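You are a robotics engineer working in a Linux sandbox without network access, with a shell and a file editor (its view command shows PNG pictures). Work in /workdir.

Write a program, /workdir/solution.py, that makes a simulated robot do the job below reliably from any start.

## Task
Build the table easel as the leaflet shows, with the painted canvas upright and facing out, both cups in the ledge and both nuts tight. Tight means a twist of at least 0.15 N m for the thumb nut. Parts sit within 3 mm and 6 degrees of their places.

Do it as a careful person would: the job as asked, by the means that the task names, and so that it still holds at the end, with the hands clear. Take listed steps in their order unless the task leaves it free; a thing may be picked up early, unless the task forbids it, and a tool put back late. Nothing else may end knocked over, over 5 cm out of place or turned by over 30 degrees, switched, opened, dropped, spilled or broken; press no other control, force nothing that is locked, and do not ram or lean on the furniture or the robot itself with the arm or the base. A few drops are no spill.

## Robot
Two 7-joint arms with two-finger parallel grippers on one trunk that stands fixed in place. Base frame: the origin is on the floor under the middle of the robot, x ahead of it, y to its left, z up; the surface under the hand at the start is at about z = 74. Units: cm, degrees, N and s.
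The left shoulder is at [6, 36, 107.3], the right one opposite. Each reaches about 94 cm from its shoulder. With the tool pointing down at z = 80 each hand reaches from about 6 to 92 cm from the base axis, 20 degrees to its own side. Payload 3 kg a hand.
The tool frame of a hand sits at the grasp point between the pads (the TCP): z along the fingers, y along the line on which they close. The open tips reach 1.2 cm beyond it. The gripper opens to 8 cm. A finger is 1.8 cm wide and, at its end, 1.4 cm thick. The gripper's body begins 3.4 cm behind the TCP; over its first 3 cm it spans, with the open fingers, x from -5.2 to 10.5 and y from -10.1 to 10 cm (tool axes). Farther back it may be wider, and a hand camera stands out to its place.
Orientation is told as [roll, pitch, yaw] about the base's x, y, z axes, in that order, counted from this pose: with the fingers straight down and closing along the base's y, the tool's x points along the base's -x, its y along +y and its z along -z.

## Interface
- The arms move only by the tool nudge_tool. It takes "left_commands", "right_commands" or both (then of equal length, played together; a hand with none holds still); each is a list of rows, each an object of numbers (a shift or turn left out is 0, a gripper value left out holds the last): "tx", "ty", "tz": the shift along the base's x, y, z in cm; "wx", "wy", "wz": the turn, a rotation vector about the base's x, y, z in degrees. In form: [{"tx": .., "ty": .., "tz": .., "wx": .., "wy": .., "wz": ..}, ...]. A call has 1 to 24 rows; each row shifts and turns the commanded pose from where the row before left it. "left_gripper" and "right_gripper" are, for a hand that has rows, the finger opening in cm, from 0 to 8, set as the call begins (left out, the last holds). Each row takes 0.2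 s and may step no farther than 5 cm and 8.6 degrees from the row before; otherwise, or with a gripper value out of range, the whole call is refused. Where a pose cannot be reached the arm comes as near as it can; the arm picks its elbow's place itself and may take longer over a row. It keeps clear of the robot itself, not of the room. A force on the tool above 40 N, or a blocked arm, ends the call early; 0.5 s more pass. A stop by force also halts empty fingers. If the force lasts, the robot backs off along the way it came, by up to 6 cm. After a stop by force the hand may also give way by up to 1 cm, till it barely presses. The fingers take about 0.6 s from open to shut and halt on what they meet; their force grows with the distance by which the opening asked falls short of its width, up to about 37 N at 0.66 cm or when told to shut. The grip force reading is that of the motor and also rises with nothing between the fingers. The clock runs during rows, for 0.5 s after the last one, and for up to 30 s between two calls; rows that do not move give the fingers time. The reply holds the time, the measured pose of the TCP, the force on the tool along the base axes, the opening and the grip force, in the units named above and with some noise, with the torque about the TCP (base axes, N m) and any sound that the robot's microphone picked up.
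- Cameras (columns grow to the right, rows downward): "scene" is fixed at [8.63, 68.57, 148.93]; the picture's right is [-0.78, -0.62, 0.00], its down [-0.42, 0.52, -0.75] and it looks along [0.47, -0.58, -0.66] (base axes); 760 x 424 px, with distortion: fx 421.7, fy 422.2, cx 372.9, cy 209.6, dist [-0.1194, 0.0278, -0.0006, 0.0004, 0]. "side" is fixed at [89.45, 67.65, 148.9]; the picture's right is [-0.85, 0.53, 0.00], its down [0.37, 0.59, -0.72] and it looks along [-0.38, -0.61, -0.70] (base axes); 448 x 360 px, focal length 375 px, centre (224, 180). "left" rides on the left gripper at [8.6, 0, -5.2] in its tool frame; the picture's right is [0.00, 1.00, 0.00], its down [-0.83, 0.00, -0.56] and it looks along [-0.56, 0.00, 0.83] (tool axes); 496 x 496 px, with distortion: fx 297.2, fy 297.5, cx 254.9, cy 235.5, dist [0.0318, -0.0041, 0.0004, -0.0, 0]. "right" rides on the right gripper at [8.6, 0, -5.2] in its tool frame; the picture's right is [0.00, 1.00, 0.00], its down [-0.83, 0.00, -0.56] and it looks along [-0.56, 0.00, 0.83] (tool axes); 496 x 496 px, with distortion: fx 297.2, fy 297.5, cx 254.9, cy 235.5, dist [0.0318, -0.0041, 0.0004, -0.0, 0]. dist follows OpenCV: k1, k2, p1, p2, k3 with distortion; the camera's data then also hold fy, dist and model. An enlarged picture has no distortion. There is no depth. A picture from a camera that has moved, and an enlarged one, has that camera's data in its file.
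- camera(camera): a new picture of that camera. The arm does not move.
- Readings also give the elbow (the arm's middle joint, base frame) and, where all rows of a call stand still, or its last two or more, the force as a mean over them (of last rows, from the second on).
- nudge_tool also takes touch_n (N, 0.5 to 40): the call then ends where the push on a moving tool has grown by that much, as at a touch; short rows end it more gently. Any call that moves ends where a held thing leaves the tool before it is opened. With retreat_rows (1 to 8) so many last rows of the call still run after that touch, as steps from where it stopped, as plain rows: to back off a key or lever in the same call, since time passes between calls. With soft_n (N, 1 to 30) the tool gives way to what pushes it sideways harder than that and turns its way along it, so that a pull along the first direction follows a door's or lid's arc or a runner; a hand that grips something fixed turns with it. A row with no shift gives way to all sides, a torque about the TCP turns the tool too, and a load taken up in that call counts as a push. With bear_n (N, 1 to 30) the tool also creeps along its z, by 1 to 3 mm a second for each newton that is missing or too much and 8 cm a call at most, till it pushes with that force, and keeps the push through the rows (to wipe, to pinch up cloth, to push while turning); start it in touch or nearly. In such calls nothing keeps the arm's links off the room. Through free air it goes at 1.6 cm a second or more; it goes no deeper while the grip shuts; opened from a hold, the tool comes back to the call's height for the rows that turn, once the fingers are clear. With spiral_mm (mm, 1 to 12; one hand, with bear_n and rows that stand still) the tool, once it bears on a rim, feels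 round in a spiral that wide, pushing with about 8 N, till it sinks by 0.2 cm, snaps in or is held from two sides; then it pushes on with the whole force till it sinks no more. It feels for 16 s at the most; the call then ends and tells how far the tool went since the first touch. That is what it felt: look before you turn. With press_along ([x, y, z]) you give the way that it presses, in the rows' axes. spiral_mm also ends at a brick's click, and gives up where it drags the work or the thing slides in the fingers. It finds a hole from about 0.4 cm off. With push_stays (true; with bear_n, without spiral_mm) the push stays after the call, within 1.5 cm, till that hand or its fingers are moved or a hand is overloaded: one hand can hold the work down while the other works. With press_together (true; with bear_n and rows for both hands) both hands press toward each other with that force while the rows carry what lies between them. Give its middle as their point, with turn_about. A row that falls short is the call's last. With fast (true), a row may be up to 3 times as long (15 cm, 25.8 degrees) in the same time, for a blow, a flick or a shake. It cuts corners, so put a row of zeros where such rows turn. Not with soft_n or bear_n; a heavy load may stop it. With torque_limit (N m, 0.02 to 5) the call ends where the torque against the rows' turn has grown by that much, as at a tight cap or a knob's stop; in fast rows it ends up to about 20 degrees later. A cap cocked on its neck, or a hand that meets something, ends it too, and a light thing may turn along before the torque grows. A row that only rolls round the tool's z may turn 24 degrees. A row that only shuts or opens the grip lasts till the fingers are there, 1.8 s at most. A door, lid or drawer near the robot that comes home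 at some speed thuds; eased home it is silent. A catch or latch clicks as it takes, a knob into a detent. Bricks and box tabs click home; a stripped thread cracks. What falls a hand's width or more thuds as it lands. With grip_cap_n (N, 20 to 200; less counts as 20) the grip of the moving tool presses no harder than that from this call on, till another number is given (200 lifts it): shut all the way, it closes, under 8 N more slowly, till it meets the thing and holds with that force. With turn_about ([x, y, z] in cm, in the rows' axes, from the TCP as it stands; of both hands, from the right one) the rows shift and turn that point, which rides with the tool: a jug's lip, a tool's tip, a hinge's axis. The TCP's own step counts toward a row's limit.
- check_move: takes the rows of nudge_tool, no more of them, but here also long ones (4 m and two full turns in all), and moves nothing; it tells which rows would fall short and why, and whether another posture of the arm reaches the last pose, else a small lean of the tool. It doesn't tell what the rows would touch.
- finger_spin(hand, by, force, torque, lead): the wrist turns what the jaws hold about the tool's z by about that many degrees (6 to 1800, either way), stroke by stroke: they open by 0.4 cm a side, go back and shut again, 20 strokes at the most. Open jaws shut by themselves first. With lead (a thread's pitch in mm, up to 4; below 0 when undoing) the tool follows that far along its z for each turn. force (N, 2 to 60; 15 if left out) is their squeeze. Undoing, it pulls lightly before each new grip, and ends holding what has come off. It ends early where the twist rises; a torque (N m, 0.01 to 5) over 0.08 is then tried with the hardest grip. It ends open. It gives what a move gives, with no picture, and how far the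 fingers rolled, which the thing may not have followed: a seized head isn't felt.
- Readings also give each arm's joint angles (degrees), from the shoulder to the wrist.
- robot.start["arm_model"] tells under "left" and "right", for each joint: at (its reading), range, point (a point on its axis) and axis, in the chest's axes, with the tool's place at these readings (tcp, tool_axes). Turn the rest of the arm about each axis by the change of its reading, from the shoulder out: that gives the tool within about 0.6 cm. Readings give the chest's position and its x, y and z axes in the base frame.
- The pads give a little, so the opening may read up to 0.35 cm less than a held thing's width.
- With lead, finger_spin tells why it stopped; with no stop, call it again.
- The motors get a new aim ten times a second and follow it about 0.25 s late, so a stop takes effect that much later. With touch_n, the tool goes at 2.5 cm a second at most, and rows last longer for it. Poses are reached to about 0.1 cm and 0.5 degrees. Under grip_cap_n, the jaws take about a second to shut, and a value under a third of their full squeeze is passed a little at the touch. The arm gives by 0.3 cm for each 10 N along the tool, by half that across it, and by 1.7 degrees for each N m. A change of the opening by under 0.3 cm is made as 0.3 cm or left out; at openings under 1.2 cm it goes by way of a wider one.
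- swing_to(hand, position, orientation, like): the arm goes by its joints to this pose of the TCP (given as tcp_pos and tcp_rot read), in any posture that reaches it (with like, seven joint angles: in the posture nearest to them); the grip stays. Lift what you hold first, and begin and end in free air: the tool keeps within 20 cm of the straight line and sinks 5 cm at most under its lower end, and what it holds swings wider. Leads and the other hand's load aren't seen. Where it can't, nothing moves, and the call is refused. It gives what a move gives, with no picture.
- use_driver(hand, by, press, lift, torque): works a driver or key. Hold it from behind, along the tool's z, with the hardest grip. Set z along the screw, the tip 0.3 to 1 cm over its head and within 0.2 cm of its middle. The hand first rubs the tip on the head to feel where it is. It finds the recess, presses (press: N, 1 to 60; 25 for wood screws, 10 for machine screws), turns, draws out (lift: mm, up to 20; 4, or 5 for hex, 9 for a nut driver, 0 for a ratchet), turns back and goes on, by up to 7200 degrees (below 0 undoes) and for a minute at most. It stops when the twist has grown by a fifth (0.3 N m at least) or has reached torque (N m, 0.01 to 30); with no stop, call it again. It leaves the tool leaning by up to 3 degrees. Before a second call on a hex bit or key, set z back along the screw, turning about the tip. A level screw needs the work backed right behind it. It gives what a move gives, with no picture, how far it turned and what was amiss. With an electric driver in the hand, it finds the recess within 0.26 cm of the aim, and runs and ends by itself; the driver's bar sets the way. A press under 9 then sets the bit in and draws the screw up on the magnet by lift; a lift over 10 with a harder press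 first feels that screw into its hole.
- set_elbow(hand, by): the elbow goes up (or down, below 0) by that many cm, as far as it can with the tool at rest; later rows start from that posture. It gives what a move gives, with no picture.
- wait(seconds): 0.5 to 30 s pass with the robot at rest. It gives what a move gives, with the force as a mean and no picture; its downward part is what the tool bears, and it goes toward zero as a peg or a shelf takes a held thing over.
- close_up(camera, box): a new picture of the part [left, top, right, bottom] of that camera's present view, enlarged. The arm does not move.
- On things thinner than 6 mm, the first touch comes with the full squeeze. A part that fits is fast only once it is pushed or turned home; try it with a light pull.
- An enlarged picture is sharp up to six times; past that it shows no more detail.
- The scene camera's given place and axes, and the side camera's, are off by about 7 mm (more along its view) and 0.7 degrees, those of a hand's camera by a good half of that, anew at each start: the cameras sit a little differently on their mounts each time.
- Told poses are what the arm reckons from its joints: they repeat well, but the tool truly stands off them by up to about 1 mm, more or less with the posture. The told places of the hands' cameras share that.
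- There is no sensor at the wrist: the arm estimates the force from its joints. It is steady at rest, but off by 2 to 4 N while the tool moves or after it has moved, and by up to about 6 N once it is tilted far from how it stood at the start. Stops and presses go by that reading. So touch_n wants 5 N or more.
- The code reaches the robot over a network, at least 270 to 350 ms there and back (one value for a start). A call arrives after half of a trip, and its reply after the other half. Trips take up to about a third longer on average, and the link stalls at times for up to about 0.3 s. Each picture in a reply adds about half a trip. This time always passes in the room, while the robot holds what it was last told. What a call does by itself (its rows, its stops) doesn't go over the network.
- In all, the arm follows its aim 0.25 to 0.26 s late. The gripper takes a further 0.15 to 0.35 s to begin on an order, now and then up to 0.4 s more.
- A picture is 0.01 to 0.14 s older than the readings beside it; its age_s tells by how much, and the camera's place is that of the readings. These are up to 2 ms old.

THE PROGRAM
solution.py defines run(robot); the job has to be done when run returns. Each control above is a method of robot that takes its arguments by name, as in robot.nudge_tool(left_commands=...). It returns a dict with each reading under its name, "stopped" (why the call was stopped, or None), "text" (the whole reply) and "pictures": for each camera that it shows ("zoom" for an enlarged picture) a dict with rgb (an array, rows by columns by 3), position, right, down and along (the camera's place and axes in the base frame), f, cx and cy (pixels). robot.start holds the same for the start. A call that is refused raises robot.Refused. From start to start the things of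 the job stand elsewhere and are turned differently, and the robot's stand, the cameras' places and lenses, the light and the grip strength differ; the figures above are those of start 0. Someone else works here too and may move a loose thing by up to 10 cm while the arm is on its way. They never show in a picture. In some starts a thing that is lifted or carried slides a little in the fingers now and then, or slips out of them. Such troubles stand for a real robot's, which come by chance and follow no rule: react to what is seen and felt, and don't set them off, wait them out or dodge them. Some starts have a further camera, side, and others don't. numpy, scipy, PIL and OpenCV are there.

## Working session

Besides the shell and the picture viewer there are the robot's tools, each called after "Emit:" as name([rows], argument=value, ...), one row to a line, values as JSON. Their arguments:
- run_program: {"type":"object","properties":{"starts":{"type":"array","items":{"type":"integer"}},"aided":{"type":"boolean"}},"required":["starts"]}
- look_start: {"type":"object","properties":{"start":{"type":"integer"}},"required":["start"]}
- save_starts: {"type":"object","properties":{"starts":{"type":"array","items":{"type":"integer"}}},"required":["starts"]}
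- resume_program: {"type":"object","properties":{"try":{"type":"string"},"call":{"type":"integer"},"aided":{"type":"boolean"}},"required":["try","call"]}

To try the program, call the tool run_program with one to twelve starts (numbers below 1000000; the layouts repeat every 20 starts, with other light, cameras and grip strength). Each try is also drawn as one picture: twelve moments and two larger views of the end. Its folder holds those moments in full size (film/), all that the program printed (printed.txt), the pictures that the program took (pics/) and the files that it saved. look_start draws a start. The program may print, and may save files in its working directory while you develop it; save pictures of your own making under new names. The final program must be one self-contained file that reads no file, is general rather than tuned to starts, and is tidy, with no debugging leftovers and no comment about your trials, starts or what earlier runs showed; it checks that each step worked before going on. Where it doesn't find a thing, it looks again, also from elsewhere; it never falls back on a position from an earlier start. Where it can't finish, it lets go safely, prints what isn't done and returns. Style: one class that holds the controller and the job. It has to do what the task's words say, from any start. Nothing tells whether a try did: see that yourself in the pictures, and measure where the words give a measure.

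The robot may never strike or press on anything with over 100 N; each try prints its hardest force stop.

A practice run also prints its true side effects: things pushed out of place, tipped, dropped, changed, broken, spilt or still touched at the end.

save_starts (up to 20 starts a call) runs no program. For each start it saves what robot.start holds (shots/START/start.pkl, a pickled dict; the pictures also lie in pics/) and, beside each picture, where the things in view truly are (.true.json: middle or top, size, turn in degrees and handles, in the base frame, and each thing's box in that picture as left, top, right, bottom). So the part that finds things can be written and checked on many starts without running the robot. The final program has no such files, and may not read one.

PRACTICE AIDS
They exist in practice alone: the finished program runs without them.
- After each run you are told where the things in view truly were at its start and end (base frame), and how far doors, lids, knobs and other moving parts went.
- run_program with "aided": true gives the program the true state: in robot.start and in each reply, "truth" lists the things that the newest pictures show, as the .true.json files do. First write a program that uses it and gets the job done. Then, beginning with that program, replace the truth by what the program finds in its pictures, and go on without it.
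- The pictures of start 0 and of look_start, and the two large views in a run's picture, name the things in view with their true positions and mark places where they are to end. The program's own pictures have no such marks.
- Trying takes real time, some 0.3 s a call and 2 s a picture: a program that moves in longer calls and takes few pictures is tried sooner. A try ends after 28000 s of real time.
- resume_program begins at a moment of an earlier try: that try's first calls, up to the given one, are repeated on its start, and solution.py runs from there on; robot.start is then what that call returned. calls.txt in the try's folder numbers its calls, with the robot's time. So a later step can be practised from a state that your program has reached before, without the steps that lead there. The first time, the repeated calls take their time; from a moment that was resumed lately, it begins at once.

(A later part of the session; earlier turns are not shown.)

```bash
cd /workdir && ls && wc -l src/*.py && cat src/a_model.py src/b_motion.py
```

```text
pics
runs
shots
solution.py
src
start0
tmp
  314 src/a_model.py
  284 src/b_motion.py
    5 src/build.py
  217 src/c_vision.py
  243 src/d_find.py
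   21 src/devtools.py
  159 src/e_plan.py
  340 src/f_handle.py
   97 src/g_job.py
   18 src/x_cups.py
  129 src/x_dev.py
   18 src/x_run1.py
   14 src/x_survey.py
   18 src/x_t.py
 1877 total
"""Builds the table easel with two arms, guided by the hand cameras and by touch.

Lengths are in cm, angles in degrees, forces in N. A pose is a 4 x 4 matrix. The easel's axes
are x across, y to the back and z up, and each part has these axes once it is in its place.
"""
import itertools
from types import SimpleNamespace as Record

import cv2
import numpy as np
from scipy import ndimage
from scipy.spatial import ConvexHull
from scipy.spatial.transform import Rotation

X, Y, Z = np.eye(3)
HANDS = ("left", "right")
OTHER = {"left": "right", "right": "left"}
SIDE = {"left": 1, "right": -1}
TOOL_DOWN = np.diag([-1.0, 1.0, -1.0, 1.0])
TABLE_TOP = 74.0
TABLE_COLOUR = np.array([105, 119, 100])
BOARD_THICKNESS = 0.9
BACK_OFF = 8.0
DOWNWARD = [0, 0, -1]
NUT_TORQUE = 0.23
CELL = 0.35
GRID_SIZE = (260, 420)
CELLS = np.dstack([*np.indices(GRID_SIZE), np.zeros(GRID_SIZE)]) * CELL + (12, -62, 0)
SURVEY_SPOTS = {"left": [(42, 46, 121), (62, 38, 121), (42, 14, 121)],
                "right": [(42, -20, 121), (62, -26, 121), (57, -3, 120)]}
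SURVEY_SHIFTS = [(0, 0, 0), (5, 6, 0), (-6, -7, 0), (0, 0, 0), (9, -4, 0), (-4, 8, 0)]


# ---------------------------------------------------------------- poses

def pose(shift=(0, 0, 0), turn=(0, 0, 0)):
    """The pose with this origin and this rotation vector."""
    matrix = np.eye(4)
    matrix[:3, :3] = cv2.Rodrigues(np.radians(np.array(turn, float)))[0]
    matrix[:3, 3] = shift
    return matrix


def inverse(frame):
    return np.linalg.inv(frame)


def apply(frame, points):
    return np.asarray(points, float) @ frame[:3, :3].T + frame[:3, 3]


def length(vector):
    return np.linalg.norm(vector, axis=-1)


def unit(vector):
    vector = np.asarray(vector, float)
    return vector / np.maximum(length(vector), 1e-9)[..., None]


def shifted(frame, shift):
    return pose(shift) @ frame


def placed_at(frame, origin):
    return shifted(frame, origin - frame[:3, 3])


def difference(start, end):
    """The shift and the rotation vector that lead from one pose to another."""
    turn = Rotation.from_matrix(end[:3, :3] @ start[:3, :3].T).as_rotvec(degrees=True)
    return end[:3, 3] - start[:3, 3], turn


def between(start, end, share):
    shift, turn = difference(start, end)
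    return placed_at(pose(turn=turn * share) @ start, start[:3, 3] + shift * share)


def swing(start, end):
    """The smallest rotation vector that turns one direction into another."""
    axis = np.cross(start, end)
    return unit(axis) * np.degrees(np.arctan2(length(axis), np.dot(start, end)))


def frame_of(origin, z_axis, x_towards):
    z_axis = unit(z_axis)
    y_axis = unit(np.cross(z_axis, x_towards))
    matrix = np.eye(4)
    matrix[:3] = np.column_stack([np.cross(y_axis, z_axis), y_axis, z_axis, origin])
    return matrix


def heading(frame):
    return np.degrees(np.arctan2(frame[1, 0], frame[0, 0]))


# ---------------------------------------------------------------- shapes

def solid(corners):
    """A convex body: its corners, its planes and its edges with their two face normals."""
    corners = np.unique(np.round(corners, 5), axis=0)
    hull = ConvexHull(corners)
    edges = []
    for face, neighbours in enumerate(hull.neighbors):
        for k, other in enumerate(neighbours):
            normals = hull.equations[[face, other], :3]
            if other > face and normals[0] @ normals[1] < 0.9999:
                edges.append((*corners[np.delete(hull.simplices[face], k)], *normals))
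    return Record(corners=corners, planes=np.unique(hull.equations.round(4), axis=0),
                  edges=edges, faces=corners[hull.simplices])


def rectangle(x, y, width, depth):
    return np.array([x, y]) + np.array([[-1, -1], [1, -1], [1, 1], [-1, 1]]) * [width, depth] / 2


def circle(x, y, radius, sides=24):
    angles = np.arange(sides) * 2 * np.pi / sides
    return np.column_stack([x + radius * np.cos(angles), y + radius * np.sin(angles)])


def prism(outline, bottom, top, bevels=(0, 0), frame=np.eye(4)):
    """A solid over an outline, with its lower and upper end bevelled."""
    middle, half = outline.mean(0), np.ptp(outline, axis=0) / 2
    levels = [(bottom, bevels[0]), (bottom + bevels[0], 0), (top - bevels[1], 0), (top, bevels[1])]
    return solid(apply(frame, [[*(middle + (point - middle) * (1 - inset / half)), z]
                               for z, inset in levels for point in outline]))


def rim(outline, z, facing=1):
    """The edges round a hole in a level face."""
    points = np.column_stack([outline, np.full(len(outline), z)])
    return [(a, b, facing * Z, facing * Z) for a, b in zip(points, np.roll(points, 1, axis=0))]


def depth_in(planes, points):
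    """How far points lie outside a convex body; below zero inside."""
    return (points @ planes[:, :3].T + planes[:, 3]).max(axis=1)


def surface_points(solids, spacing=0.7):
    points = []
    for a, b, c in np.concatenate([body.faces for body in solids]):
        steps = int(max(length(b - a), length(c - a), length(c - b)) / spacing) + 1
        u, v = np.mgrid[:steps + 1, :steps + 1].reshape(2, -1) / steps
        points.append((a + np.outer(u, b - a) + np.outer(v, c - a))[u + v <= 1.001])
    points = np.concatenate(points)
    keep = np.unique(np.round(points / spacing), axis=0, return_index=True)[1]
    return np.concatenate([points[keep]] + [body.corners for body in solids])


def shape(solids, rims=(), plain=(), colour=None, peeks=((6, 0), (2, 0)), **more):
    """A part's model: points on the edges that a camera can find, and its bulk.

    Plain solids add to the bulk but give no edges.
    """
    bodies = list(solids) + list(plain)
    edges = [(body, edge) for body in solids for edge in body.edges] + [(None, e) for e in rims]
    rows = []
    for number, (owner, (a, b, first, second)) in enumerate(edges):
        count = int(np.ceil(length(b - a) / min(0.6, 0.2 + 0.03 * length(b - a))))
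        points = a + np.outer((np.arange(count) + 0.5) / count, b - a)
        for body in bodies:
            if owner is not None and body is not owner:
                points = points[depth_in(body.planes, points) > 0.07]
        rows += [[*p, *unit(b - a), *first, *second, number] for p in points]
    rows = np.array(rows)
    corners = np.concatenate([body.corners for body in bodies])
    normals = rows[:, 6:12].reshape(-1, 2, 3)
    bend = (normals[:, 0] * normals[:, 1]).sum(1)
    return Record(solids=bodies, points=rows[:, :3], along=rows[:, 3:6], normals=normals,
                  edge=rows[:, 12].astype(int), sharp=(bend < 0.8) | (bend > 0.9999),
                  corners=corners, middle=(corners.min(0) + corners.max(0)) / 2,
                  size=length(np.ptp(corners, axis=0)), colour=colour, peeks=peeks, **more)


def gripper_solids(opening):
    """The hand in its tool frame; the first two solids are the finger tips."""
    solids = [prism(rectangle(0, s * (opening / 2 + 0.7), 1.8, 1.4), -0.95, 1.2) for s in (-1, 1)]
    for s in (-1, 1):
        solids.append(solid([[x, s * (opening / 2 + y), z] for x in (-0.95, 0.95) for y, z in
                             [(0.7, -0.9), (1.4, -0.9), (2.6, -2.4), (2.6, -3.4), (1.2, -3.4)]]))
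    return solids + HAND_BODY


HAND_BODY = [
    prism(rectangle(0, 0, 3.9, 20.6), -11.2, -3.4),
    prism(rectangle(-4.05, 0, 2.4, 3.4), -8.2, -4.45),
    prism(rectangle(0, 0.7, 4.6, 19.6), -15.3, -11.2),
    prism(circle(0, 0, 4.7, 10), -25.0, -11.0),
    prism(rectangle(0, 0, 1.1, 1.1), 0, 5.8, frame=pose((2.8, 0, -9.7), (0, 69, 0))),
    prism(rectangle(0, 0, 2.8, 2.9), -1.2, 1.2, frame=pose((9.0, 0, -6.75), (0, -34, 0))),
]


def grasp(point, approach, camera_side, tilt, width, dislike=0):
    """A hold on a part: the tool's pose in the part's frame, and the width between the pads.

    A tilt above zero raises the camera away from the part, one below zero lowers it.
    """
    frame = frame_of(point, approach, camera_side) @ pose(turn=(0, tilt, 0))
    return Record(frame=frame, width=width, play=1.6, dislike=dislike)


def part_shapes():
    """The parts as the leaflet names them.

    rests: the part's axes that can point up when it lies loose; turns: turns about z that
    leave it the same; grasps: holds that can put it in its place; lifts: further holds that
    only get it off the table; lead: how far it goes in; peeks: how far back and to the front
    of its seat the hand holds it to see past it.
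    """
    both = (-1, 1)
    quarters = [pose(turn=(0, 0, angle))[:3, :3] for angle in (0, 90, 180, 270)]
    twelfths = [pose(turn=(0, 0, angle))[:3, :3] for angle in range(0, 360, 30)]
    holes = [(0, 1.28, 1.28), (-3.1, 0.88, 2.68), (3.1, 0.88, 2.68), (-7.7, 1.08, 1.08)]
    brace_side = np.array([[-2.2, 0], [2.1, 0], [2.1, 4], [-0.4, 4], [-2.2, 1]])
    return {
        "base": shape(
            [prism(rectangle(6 * s, 0, 3, 19), 0, 2.6) for s in both],
            [e for s in both for y, w, d in holes for e in rim(rectangle(6 * s, y, w, d), 2.6)],
            [prism(rectangle(0, 0, 9, 3.2), 0, 2.2), prism(rectangle(0, 7.8, 9, 2.4), 0, 2.2)],
            "warm", count=1, rests=[Z], turns=[0], lead=0, lifts=[],
            grasps=[grasp((0, 0, 1.5), -Z, s * X, 0, 3.2) for s in both]
            + [grasp((6 * r, y, 1.5), -Z, s * Y, 0, 3, 0.2) for r in both for s in both
               for y in (-3, 3.4)]),
        "stretcher": shape(
            [prism(rectangle(0, 0, 15, 1.8), 0, 1.6, (0.05, 0.05))]
            + [prism(rectangle(6 * s, 0, 1, 1), -1, 0, (0.12, 0)) for s in both],
            colour="warm", count=1, rests=[Y, Z, -Z], turns=[0, 180], lead=1.0,
            grasps=[grasp((0, 0, 1.2), -Z, s * X, 0, 1.8) for s in both],
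            lifts=[grasp((3.8 * s, 0.75 * up, 0.8), -up * Y, -s * X, tilt, 1.6)
                   for tilt in (35, 25) for s in both for up in both]
            + [grasp((x, 0.75 * up, 0.8), -up * Y, s * X, 0, 1.6)
               for x in (-3, 0, 3) for s in both for up in both]
            + [grasp((3.8 * s, 0, 0.05), Z, -s * X, 25, 1.8) for s in both]),
        "upright": shape(
            [prism(rectangle(0, 0, 1.8, 1.8), 0, 19.8, (0.05, 0.2)),
             prism(rectangle(0, 0, 1.2, 1.2), -1.6, 0, (0.14, 0))],
            plain=[prism(circle(0, 0, 0.12, 4), 19.8, 22.6)],
            colour="warm", count=2, rests=[Y], turns=[0, 90, 180, 270], lead=1.6,
            lifts=[grasp((0, 0.75, z), -Y, s * Z, 0, 1.8, abs(z - 10) / 10)
                   for z in (5, 10, 15) for s in both],
            grasps=[grasp(q @ (0, 0.75, 8), q @ -Y, -Z, tilt, 1.8)
                    for tilt in (30, 20) for q in quarters]),
        "brace": shape(
            [solid([[0.7 * s, y, z] for s in both for y, z in brace_side]),
             prism(rectangle(0, 0, 0.8, 2.6), -1, 0, (0.12, 0))],
            colour="warm", count=4, rests=[X, -X, -Y, -Z], turns=[0], lead=1.0,
            grasps=[grasp((0, -0.25, 2.8), -Z, -Y, -34, 1.4)],
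            lifts=[grasp((0.8 * s, -0.05, 0.6), -s * X, side * Z, tilt, 4.3)
                   for side, tilt in ((-1, -12), (-1, -3), (1, 0)) for s in both]
            + [grasp((0.8 * s, 0.45, 1.5), -s * X, r * Y, 0, 5, 0.5) for s in both for r in both]
            + [grasp((0, 0, 1.6), Y, Z, 0, 1.4), grasp((0, 0.8, 0.8), Z, Y, 0, 1.4)]),
        "ledge": shape(
            [prism(rectangle(0, 0, 27, 5.6), 0, 1.8)],
            rim(rectangle(0, -1.15, 15.2, 1.7), 1.8)
            + [e for s in both for e in rim(circle(11 * s, 0, 1.6), 1.8)
               + rim(rectangle(6 * s, 1, 1.92, 1.92), 1.8)
               + rim(rectangle(6 * s, 1, 1.92, 1.92), 0, -1)],
            colour="warm", count=1, rests=[Z], turns=[0], lead=18.5,
            lifts=[grasp((x, 0, 1.6), -Z, s * X, 0, 5.6, abs(x) / 10)
                   for x in (-8, -4, 0, 4, 8) for s in both],
            grasps=[grasp((10.6 * s, 0, 1.7), -Z, s * X, -25, 5.6) for s in both]),
        "canvas": shape(
            [prism(rectangle(0, 0, 15, 1.6), 0, 15)],
            colour="white", count=1, rests=[Z], turns=[0], lead=0.6, lifts=[],
            peeks=((6, 3.6), (2, 1.8)),
            grasps=[grasp((1.5 * s, 0, 13.9), -Z, s * X, 0, 1.6) for s in both]),
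        "rail": shape(
            [prism(rectangle(0, 0, 17, 5), 0, 1.8)],
            [e for s in both for z, facing in ((1.8, 1), (0, -1))
             for e in rim(circle(6 * s, 1.2, 0.42, 16), z, facing)],
            colour="warm", count=1, rests=[Z], turns=[0], lead=3.0, lifts=[],
            peeks=((5, 8), (1, 5)),
            grasps=[grasp((x, 0, 1.5), -Z, s * X, 0, 5, abs(x) / 5)
                    for x in (-4, -2, 0, 2, 4) for s in both]),
        "nut": shape(
            [prism(circle(0, 0, 1.23), 0, 1.2, (0.08, 0.08))], rim(circle(0, 0, 0.335, 12), 1.2),
            colour="warm", count=2, rests=[Z], turns=range(0, 360, 30), lead=1.2, lifts=[],
            grasps=[grasp((0, 0, 1.45), -Z, q @ X, 0, 2.45) for q in twelfths]),
        "cup": shape(
            [prism(circle(0, 0, 1.5), 0, 3.4, (0.1, 0))], rim(circle(0, 0, 1.4), 3.4),
            count=2, rests=[Z, X, -Z], turns=range(0, 360, 30), lead=1.0,
            lifts=[grasp(1.7 * Z + 0.7 * s * Z, -s * Z, q @ X, 0, 3) for q in twelfths for s in both]
            + [grasp(1.7 * Z, -X, s * Z, 0, 3) for s in both],
            grasps=[grasp(offset * q @ X + 2.8 * Z, -Z, q @ X, tilt, 3)
                    for tilt, offset in ((-30, 0), (-48, 0.15)) for q in twelfths]),
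    }


SHAPES = part_shapes()
KINDS = ("canvas", "base", "ledge", "rail", "upright", "stretcher", "brace", "nut", "cup")
SHAPES["board"] = shape([prism(rectangle(0, 0, 82, 30), 0, BOARD_THICKNESS)], turns=[0, 180])
SHAPES["leaflet"] = shape([solid([[x, y, z] for x in (-21, 21) for y, z in
                                  [(0, 0), (13, 26.5), (19.3, 0)]])], turns=[0])
SHAPES["holder"] = shape([prism(rectangle(0, 0, 7, 3), 0, 1)])
SHAPES["stud"] = shape([prism(circle(0, 0, 0.3, 16), 21.4, 22.6, (0, 0.12))], colour="warm")
SHAPES["stud"].sharp[:] = False
HALF_TURN = pose(turn=180 * Z)
CUP_FLIP = pose(3.4 * Z, 180 * X)
WORK_SPACE = prism(rectangle(0, 0, 31, 25), -2, 10)

# The leaflet's steps, each with its part's pose on the base.
STEPS = (
    [("stretcher", pose((0, -7.7, 2.6)))]
    + [("upright", pose((x, 0, 2.6))) for x in (6, -6)]
    + [("brace", pose((x, 0, 2.6), (0, 0, yaw)) @ pose((0, -3.1, 0)))
       for yaw in (0, 180) for x in (6, -6)]
    + [("ledge", pose((0, -1, 6.6))), ("canvas", pose((0, -2.15, 7.8))),
       ("rail", pose((0, -1.2, 22.2)))]
    + [("nut", pose((x, 0, 24.0))) for x in (6, -6)]
    + [("cup", pose((x, -1, 7.4))) for x in (11, -11)])


def new_thing(kind, place, carrier=None, model=None):
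    """A thing's place counts from its carrier: the room (None), a hand or "base"."""
    return Record(kind=kind, shape=model or SHAPES[kind], place=place, carrier=carrier, seat=None)


class EaselBuilder:
    """The controller and the job. A step that goes wrong raises RuntimeError and is tried again."""

    def __init__(self, robot):
        self.robot = robot
        self.readings = robot.start
        self.bias = {hand: np.eye(4) for hand in HANDS}
        self.arms = robot.start["arm_model"]
        self.chest = np.array(robot.start["chest position"])
        self.lens = {hand: robot.start["pictures"][hand] for hand in HANDS}
        self.mount = {hand: inverse(self.tool(hand)) @ self.told_camera(self.lens[hand])
                      for hand in HANDS}
        self.mount_error = {hand: np.eye(4) for hand in HANDS}
        self.gains = {hand: self.white_balance(self.lens[hand]["rgb"]) for hand in HANDS}
        self.body_points = surface_points(HAND_BODY)
        self.finger_points = surface_points(gripper_solids(0)[1:4:2], 0.4)
        self.part_points = {kind: surface_points(SHAPES[kind].solids) for kind in SHAPES}
        self.random = np.random.default_rng(0)
        self.calibrated = set()
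        self.things = []
        self.base = None
        self.board = None
        self.table = None

    # ------------------------------------------------------------ what is where

    def tool(self, hand):
        frame = pose(self.readings[f"{hand}_tcp_pos"])
        angles = self.readings[f"{hand}_tcp_rot"]
        frame[:3, :3] = Rotation.from_euler("xyz", angles, degrees=True).as_matrix()
        return frame @ TOOL_DOWN @ self.bias[hand]

    def opening(self, hand):
        return self.readings[f"{hand}_opening"]

    def add_thing(self, kind, place, model=None):
        self.things.append(new_thing(kind, place, model=model))
        return self.things[-1]

    def forget(self, thing):
        self.things = [other for other in self.things if other is not thing]

    def frame(self, carrier, view=None):
        """A carrier's pose, now or when the view was taken."""
        if carrier in HANDS:
            return view.frames[carrier] if view else self.tool(carrier)
        return self.base.place if carrier == "base" else np.eye(4)

    def where(self, thing):
        return self.frame(thing.carrier) @ thing.place

    def hand_to(self, carrier, thing):
        thing.place = inverse(self.frame(carrier)) @ self.where(thing)
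        thing.carrier = carrier

    def held(self, hand):
        return next((thing for thing in self.things if thing.carrier == hand), None)

    def loose(self, kind):
        return [thing for thing in self.things if thing.kind == kind and thing.carrier is None]

    def surface_under(self, point):
        local = np.abs(apply(inverse(self.board.place), point))
        return self.board.place[2, 3] + BOARD_THICKNESS * (local[0] < 41 and local[1] < 15)

    # ------------------------------------------------------------ reach and clearance

    def arm_pose(self, hand, joints):
        """The tool's pose and each joint's point and axis at these joint angles."""
        arm = self.arms[hand]
        frame, points, axes = pose(self.chest), [], []
        for point, axis, angle in zip(arm["point"], arm["axis"], joints - arm["at"]):
            points.append(apply(frame, point))
            axes.append(frame[:3, :3] @ axis)
            turn = pose(turn=np.multiply(axis, angle))
            turn[:3, 3] = point - turn[:3, :3] @ point
            frame = frame @ turn
        tool = frame_of(arm["tcp"], arm["tool_axes"][2], arm["tool_axes"][0])
        return frame @ tool, np.array(points), np.array(axes)

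    def lean_and_yaw(self, hand, tool):
        """Splits the tool's turn into a lean and a yaw within the last joint's range."""
        lean = swing(-Z, tool[:3, 2])
        yaw = heading(pose(turn=-lean) @ tool @ TOOL_DOWN)
        out = tool[:3, 3] - 20 * tool[:3, 2] - self.arms[hand]["point"][0]
        bearing = np.degrees(np.arctan2(out[1], out[0]))
        middle = bearing + SIDE[hand] * np.mean(self.arms[hand]["range"][6])
        return lean, middle + (yaw - middle + 180) % 360 - 180, bearing

    def posture(self, hand, tool):
        """Joint angles with the elbow up that reach this pose, or None."""
        low, high = np.transpose(self.arms[hand]["range"]) + np.array([[6], [-6]])
        low[3] += 28
        lean, yaw, bearing = self.lean_and_yaw(hand, tool)
        easy = np.array([-SIDE[hand] * bearing, 15, 0, 110, 0, 55, SIDE[hand] * (yaw - bearing)])
        joints, last_miss = np.clip(easy, low, high), np.inf
        for step in range(45):
            aim = pose(turn=-lean * max(0, 1 - step / 8)) @ tool
            now, points, axes = self.arm_pose(hand, joints)
            shift, turn = difference(now, placed_at(aim, tool[:3, 3]))
            if step > 10 and length(shift) < 0.1 and length(turn) < 0.3:
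                return joints
            if step % 4 == 0:
                if step > 12 and length(shift) > max(1, 0.9 * last_miss):
                    break
                last_miss = length(shift)
            jacobian = np.vstack([np.radians(np.cross(axes, now[:3, 3] - points)).T, axes.T / 2])
            solver = jacobian.T @ np.linalg.inv(jacobian @ jacobian.T + 0.002 * np.eye(6))
            comfort = (np.clip(joints, low + 15, high - 15) - joints) * 0.5 + (easy - joints) * 0.03
            comfort *= step < 25
            change = solver @ (np.r_[shift, turn / 2] - jacobian @ comfort) + comfort
            joints = np.clip(joints + change / max(1, np.abs(change).max() / 15), low, high)
        return None

    def strain(self, hand, tools, bodies=()):
        """A cost for how awkward these poses are for the arm; infinite out of reach."""
        low, high = np.transpose(self.arms[hand]["range"])
        worst = 0
        for tool in tools:
            joints = self.posture(hand, tool)
            if joints is None:
                return np.inf
            play = np.minimum(joints - low, high - joints) - [0, 0, 0, 30, 0, 0, 0]
            points = self.arm_pose(hand, joints)[1]
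            forearm = np.concatenate([np.linspace(points[3], points[5], 12), points[6:]])
            room = self.clearance(forearm, bodies, enough=9)
            if room < 5:
                return np.inf
            worst = max(worst, (np.clip(1 - play / 35, 0, 1) ** 2).sum() + abs(joints[2]) / 100
                        + (9 - room) ** 2 / 8)
        return worst

    def hand_points(self, opening):
        finger = self.finger_points + opening / 2 * Y
        return np.concatenate([self.body_points, finger, finger * [1, -1, 1]])

    @staticmethod
    def bodies(solids, frame, owner=None):
        """Solids set at a pose, each with a sphere round it."""
        result = []
        for body in solids:
            corners = apply(frame, body.corners)
            middle = corners.mean(0)
            result.append(Record(planes=body.planes @ inverse(frame), corners=corners, owner=owner,
                                 middle=middle, radius=length(corners - middle).max()))
        return result

    def obstacles(self, without=(), hands=()):
        """The things in the room, and these hands."""
        bodies = [body for thing in self.things if not any(thing is t for t in without)
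                  for body in self.bodies(thing.shape.solids, self.where(thing), thing)]
        for hand in hands:
            bodies += self.bodies(gripper_solids(self.opening(hand)), self.tool(hand), hand)
        return bodies

    @staticmethod
    def clearance(points, bodies, floor=TABLE_TOP, enough=3.0):
        """How far these points stay from the table and from these bodies."""
        least = min(enough, points[:, 2].min() - floor)
        low, high = points.min(0) - enough, points.max(0) + enough
        for body in bodies:
            if (body.corners.max(0) > low).all() and (body.corners.min(0) < high).all():
                near = points[length(points - body.middle) < body.radius + enough]
                if len(near):
                    least = min(least, depth_in(body.planes, near).min())
        return least

    # ------------------------------------------------------------ moving

    def act(self, control, **arguments):
        """Calls a control of the robot; returns why it stopped, if it did."""
        try:
            reply = getattr(self.robot, control)(**arguments)
        except self.robot.Refused as refusal:
            raise RuntimeError(f"{control} was refused: {refusal}") from refusal
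        self.readings = {**self.readings, **reply}
        return reply["stopped"]

    def rows(self, hand, path, step=np.inf, turn_step=np.inf):
        """The shifts and turns that take the tool through these poses."""
        rows, last = [], self.tool(hand)
        for goal in path:
            shift, turn = difference(last, goal)
            count = int(max(length(shift) / step, length(turn) / turn_step)) + 1
            values = (np.r_[shift, turn] / count).tolist()
            rows += [dict(zip(("tx", "ty", "tz", "wx", "wy", "wz"), values))] * count
            last = goal
        return rows

    def follow(self, hand, path, step=3.5, grip=None, rest=2, **options):
        """Takes the tool through these poses; returns why it stopped, if it did."""
        rows = self.rows(hand, path, step, 7) + [{"tz": 0.0}] * rest
        if grip is not None:
            options[f"{hand}_gripper"] = float(min(grip, 8))
        for first in range(0, len(rows), 24):
            stopped = self.act("nudge_tool", **{f"{hand}_commands": rows[first:first + 24]},
                               **options)
            if stopped:
                return stopped
        return None

    def can_follow(self, hand, path):
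        rows = self.rows(hand, path[::-(len(path) // 24 + 1)][::-1])
        return "would fall short" not in self.robot.check_move(**{f"{hand}_commands": rows})["text"]

    def settle(self, hand, goal):
        """Takes out the small error that a move leaves."""
        for _ in range(3):
            shift, turn = difference(self.tool(hand), goal)
            if length(shift) < 0.035 and length(turn) < 0.2:
                break
            self.follow(hand, [goal], step=1)

    def route(self, hand, start, goal, height):
        """Poses that rise to a height, cross over while turning, and come down on the goal."""
        (lean0, yaw0, _), (lean1, yaw1, _) = (self.lean_and_yaw(hand, t) for t in (start, goal))
        first, last = (np.maximum(t[:3, 3], [-np.inf, -np.inf, height]) for t in (start, goal))
        count = int(max(length(last - first) / 3.3,
                        (abs(yaw1 - yaw0) + length(lean1 - lean0)) / 6.8)) + 1
        across = [pose(first + (last - first) * s, lean0 + (lean1 - lean0) * s)
                  @ pose(turn=(yaw0 + (yaw1 - yaw0) * s) * Z) @ TOOL_DOWN
                  for s in np.linspace(0, 1, count + 1)]
        return self.line(start, across[0]) + across[1:] + self.line(across[-1], goal)

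    @staticmethod
    def line(start, goal):
        count = int((length(goal[:3, 3] - start[:3, 3]) + 3.1) / 3.2)
        return [between(start, goal, (k + 1) / count) for k in range(count)]

    def clear_routes(self, hand, goal, opening):
        """Routes that touch nothing known, the low and roomy ones first."""
        start, load, points = self.tool(hand), self.held(hand), self.hand_points(opening)
        if load:
            points = np.concatenate([points, apply(load.place, self.part_points[load.kind])])
        bodies = self.obstacles([load], [OTHER[hand]])
        ends = [(tool, self.clearance(apply(tool, points), bodies) - 0.15) for tool in (start, goal)]

        def is_clear(tool, tight):
            needed = 2.5
            for end, room in ends:
                shift, turn = difference(end, tool)
                away = length(shift[:2] if tight else shift) + length(turn) / 10
                needed = min(needed, min(room, 0.2 if tight else room) + 0.1 * away)
            return self.clearance(apply(tool, points), bodies) >= needed

        for tight, sidestep in [(False, 0 * X), (True, 0 * X)] + [
                (True, 7 * s * axis) for axis in (X, Y) for s in (-1, 1)]:
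            aside = shifted(start, sidestep)
            for height in [0, *np.arange(min(start[2, 3], goal[2, 3]) + 4, 135, 4)]:
                path = self.line(start, aside) + self.route(hand, aside, goal, height)
                if all(is_clear(tool, tight) for tool in path):
                    yield path

    def travel(self, hand, goal, grip=None):
        """Goes to a pose by the first clear route that the arm can follow."""
        routes = self.clear_routes(hand, goal, max(self.opening(hand), min(grip or 0, 8)))
        path = next((path for path in itertools.islice(routes, 25) if self.can_follow(hand, path)), None)
        if not path:
            raise RuntimeError(f"the {hand} hand has no clear route")
        stopped = self.follow(hand, path, grip=grip)
        shift, turn = difference(self.tool(hand), goal)
        if stopped or length(shift) > 1 or length(turn) > 4:
            raise RuntimeError(f"the {hand} hand did not arrive ({stopped or 'out of reach'})")

    def park(self, hand):
        """Puts a hand out of the other one's way, with its elbow up."""
        position, yaw = (58, 58 * SIDE[hand], 112), 20 * SIDE[hand]
        goal = pose(position, yaw * Z) @ TOOL_DOWN
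        joints = self.posture(hand, goal)
        try:
            if length(self.tool(hand)[:3, 3] - position) > 3:
                self.travel(hand, goal)
        except RuntimeError:
            self.move(hand, shifted(self.tool(hand), max(0, 110 - self.tool(hand)[2, 3]) * Z))
        if np.abs(joints - self.readings[f"{hand}_joint angles"]).max() > 20:
            self.act("swing_to", hand=hand, position=list(position), orientation=[0, 0, yaw],
                     like=joints.tolist())
```

```bash
cd /workdir && cat src/e_plan.py
```

```text
    # ------------------------------------------------------------ planning

    def effort(self, hand, tool, opening, bodies, rise=0):
        """The cost of bringing the open hand to this pose, from behind and from above."""
        points = self.hand_points(opening)
        swept = np.concatenate([apply(tool, points - back * Z) for back in (0, 2, 5, BACK_OFF)]
                               + [apply(tool, points) + up * Z for up in np.arange(2, rise + 4, 2)])
        room = self.clearance(swept, [body for body in bodies if body.owner is not self.board], 0)
        ground = self.clearance(swept, [body for body in bodies if body.owner is self.board])
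        if room < 0.1 or ground < -0.2:
            return np.inf
        tools = [tool, tool @ pose(-BACK_OFF * Z)] + [shifted(tool, (rise + 4) * Z)] * (rise > 0)
        return 0.4 / room + self.strain(hand, tools, bodies)

    def ways_to_take(self, thing, holds):
        """Each hand and hold that can take the thing, with its cost, cheapest first."""
        bodies, ways = self.obstacles([thing]), []
        for hand, hold in itertools.product(HANDS, holds):
            tool = self.where(thing) @ hold.frame
            for play in (1.6, 0.9) if tool[2, 2] < -0.5 else ():
                cost = self.effort(hand, tool, hold.width + play, bodies) + (1.6 - play)
                ways.append(Record(thing=thing, hand=hand, cost=cost + hold.dislike,
                                   hold=Record(**{**vars(hold), "play": play})))
                if cost < 1.5:
                    break
        return sorted((way for way in ways if way.cost < np.inf), key=lambda way: way.cost)

    def way_to_seat(self, thing, hand, hold, seat, known):
        """The cost of seating the part with this hold, and the turn of the seat that suits it."""
        bodies, options = self.obstacles([thing]), []
        for turn in thing.shape.turns:
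            goal = seat @ pose(turn=turn * Z)
            key = (hand, *np.rint(10.1 * goal @ hold.frame).astype(int).flat)
            if key not in known:
                known[key] = self.effort(hand, self.base.place @ goal @ hold.frame,
                                         hold.width + 1, bodies, thing.shape.lead)
            options.append((known[key], goal))
        return min(options, key=lambda option: option[0])

    def direct_way(self, things, seat, known):
        """The cheapest way for one hand to take one of these parts to the seat, or None."""
        best = None
        for way in (way for thing in things for way in self.ways_to_take(thing, thing.shape.grasps)):
            limit = best.cost if best else 5
            if way.cost < limit:
                cost, way.seat = self.way_to_seat(way.thing, way.hand, way.hold, seat, known)
                way.cost += cost
                best = way if way.cost < limit else best
        return best

    def handover_way(self, things, seat, known):
        """The cheapest way for one hand to lift a part and the other to seat it, or None."""
        options = []
        for way in (way for thing in things for way in self.ways_to_take(thing, thing.shape.lifts)):
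            giver = self.bodies(gripper_solids(way.hold.width + 1), way.hold.frame)
            for hold in way.thing.shape.grasps:
                points = apply(hold.frame, self.hand_points(hold.width + hold.play))
                room = self.clearance(points, giver, -np.inf)
                if room > 0.15 and hold.frame[:3, 2] @ way.hold.frame[:3, 2] < 0.7:
                    cost, goal = self.way_to_seat(way.thing, OTHER[way.hand], hold, seat, known)
                    options.append((way.cost + cost + 0.3 / room, way, hold, goal))
        for cost, way, hold, goal in sorted(options, key=lambda option: option[0])[:6]:
            way.meeting = self.meeting_place(way, hold) if cost < np.inf else None
            if way.meeting is not None:
                way.second_hold, way.seat = hold, goal
                return way
        return None

    def meeting_place(self, way, hold):
        """A pose of the part in the air at which the second hand can take it over, or None."""
        first, second = way.hold.frame[:3, 2], hold.frame[:3, 2]
        across = first - second + 0.05 * (hold.frame[:3, 3] - way.hold.frame[:3, 3])
        to_part = inverse(frame_of(way.thing.shape.middle, -first - second, across))
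        upright = frame_of((0, 0, 0), Z, -SIDE[way.hand] * Y)
        bodies, best = self.obstacles([way.thing]), (2.5, None)
        x = np.clip(self.board.place[0, 3], 50, 56)
        options = itertools.product((96, 102, 108), (-4, 6), (0, -30, 30, -60, 60), (0, -25, 25))
        for dislike, (z, y, yaw, lean) in sorted(
                ((o[0] - 96) / 40 + abs(o[2]) / 300 + abs(o[3]) / 200, o) for o in options):
            place = pose((x, y, z), yaw * Z) @ pose(turn=lean * Y) @ upright @ to_part
            room = self.clearance(apply(place, self.part_points[way.thing.kind]), bodies, enough=4)
            cost = dislike if room >= 4 else np.inf
            for hand, grip in ((way.hand, way.hold), (OTHER[way.hand], hold)):
                if cost < best[0] - 0.3:
                    cost += self.effort(hand, place @ grip.frame, grip.width + 2, bodies)
                else:
                    cost = np.inf
            best = min(best, (cost, place), key=lambda option: option[0])
        return best[1]

    def free_places(self, thing, near, turns=(0,), up=None):
        """Places on the board, clear of the easel and the other things, nearest to a point first."""
        bodies = self.obstacles([thing, self.board]) + self.bodies([WORK_SPACE], self.site())
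        now = self.where(thing)
        if up is None:
            up = max(thing.shape.rests, key=lambda axis: now[2, :3] @ axis)
        level = pose(turn=swing(now[:3, :3] @ up, Z)) @ now
        yaw = heading(level @ inverse(self.resting(thing.shape, up, 0)))
        options = []
        for x, y, turn in itertools.product(range(-38, 39, 2), range(-12, 13, 2), turns):
            spot = apply(self.board.place, (x, y, BOARD_THICKNESS))
            place = self.resting(thing.shape, up, yaw + turn, spot)
            on_board = np.abs(apply(inverse(self.board.place) @ place, thing.shape.corners))
            if (on_board[:, :2] < (40, 14)).all():
                room = self.clearance(apply(place, self.part_points[thing.kind]), bodies, 0, 5)
                if room > 2:
                    options.append((length(spot - near) - 6 * room + abs(turn) / 30, turn, place))
        chosen = []
        for _, turn, place in sorted(options, key=lambda option: option[0]):
            if all(turn != t or length(place[:3, 3] - p[:3, 3]) > 5 for t, p in chosen):
                chosen.append((turn, place))
                yield place

    def ways_to_carry(self, thing, places):
        """For each of these places that one hand can move the thing to, the cheapest way."""
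        bodies = self.obstacles([thing])
        takes = self.ways_to_take(thing, thing.shape.lifts + thing.shape.grasps)[:12]
        for place in places if takes else ():
            best = Record(cost=5)
            for way in takes:
                if way.cost + 0.5 < best.cost:
                    cost = self.effort(way.hand, place @ way.hold.frame, way.hold.width + 1.2, bodies)
                    if cost < 2 and way.cost + cost < best.cost:
                        best = Record(**{**vars(way), "cost": way.cost + cost, "place": place})
            if best.cost < 5:
                yield best

    def way_to_carry(self, thing, places):
        return next(self.ways_to_carry(thing, places), None)

    def staging_way(self, things, seat, known, plan):
        """A way to move one of these parts to where the plan finds a cheap way on to the seat."""
        best = (np.inf, None)
        for thing in things:
            lying = thing.place
            turns = [0] if lying[2, 2] > 0.9 and len(thing.shape.turns) > 4 else range(-135, 181, 45)
            near = (lying[:3, 3] + apply(self.base.place, seat[:3, 3] * [3, 0, 0])) / 2
            places = list(itertools.islice(self.free_places(thing, near, turns), 60))
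            for way in self.ways_to_carry(thing, places):
                thing.place = way.place
                onward = way.cost + 1 < best[0] and plan([thing], seat, known)
                thing.place = lying
                if onward and way.cost + onward.cost < best[0]:
                    best = (way.cost + onward.cost, way)
                if best[0] < 2.5:
                    return best[1]
        return best[1]

    def clearing_way(self, things):
        """A way to move a part that lies close to one of these to a free place."""
        bodies = [body for thing in things for body in self.bodies(thing.shape.solids, thing.place)]
        gaps = [(self.clearance(apply(other.place, self.part_points[kind]), bodies, 0, 5), other)
                for kind in KINDS[2:] for other in self.loose(kind) if kind != things[0].kind]
        for gap, other in sorted(gaps, key=lambda pair: pair[0]):
            way = gap < 4.5 and self.way_to_carry(other, self.free_places(other, other.place[:3, 3]))
            if way:
                return way
        return None
```

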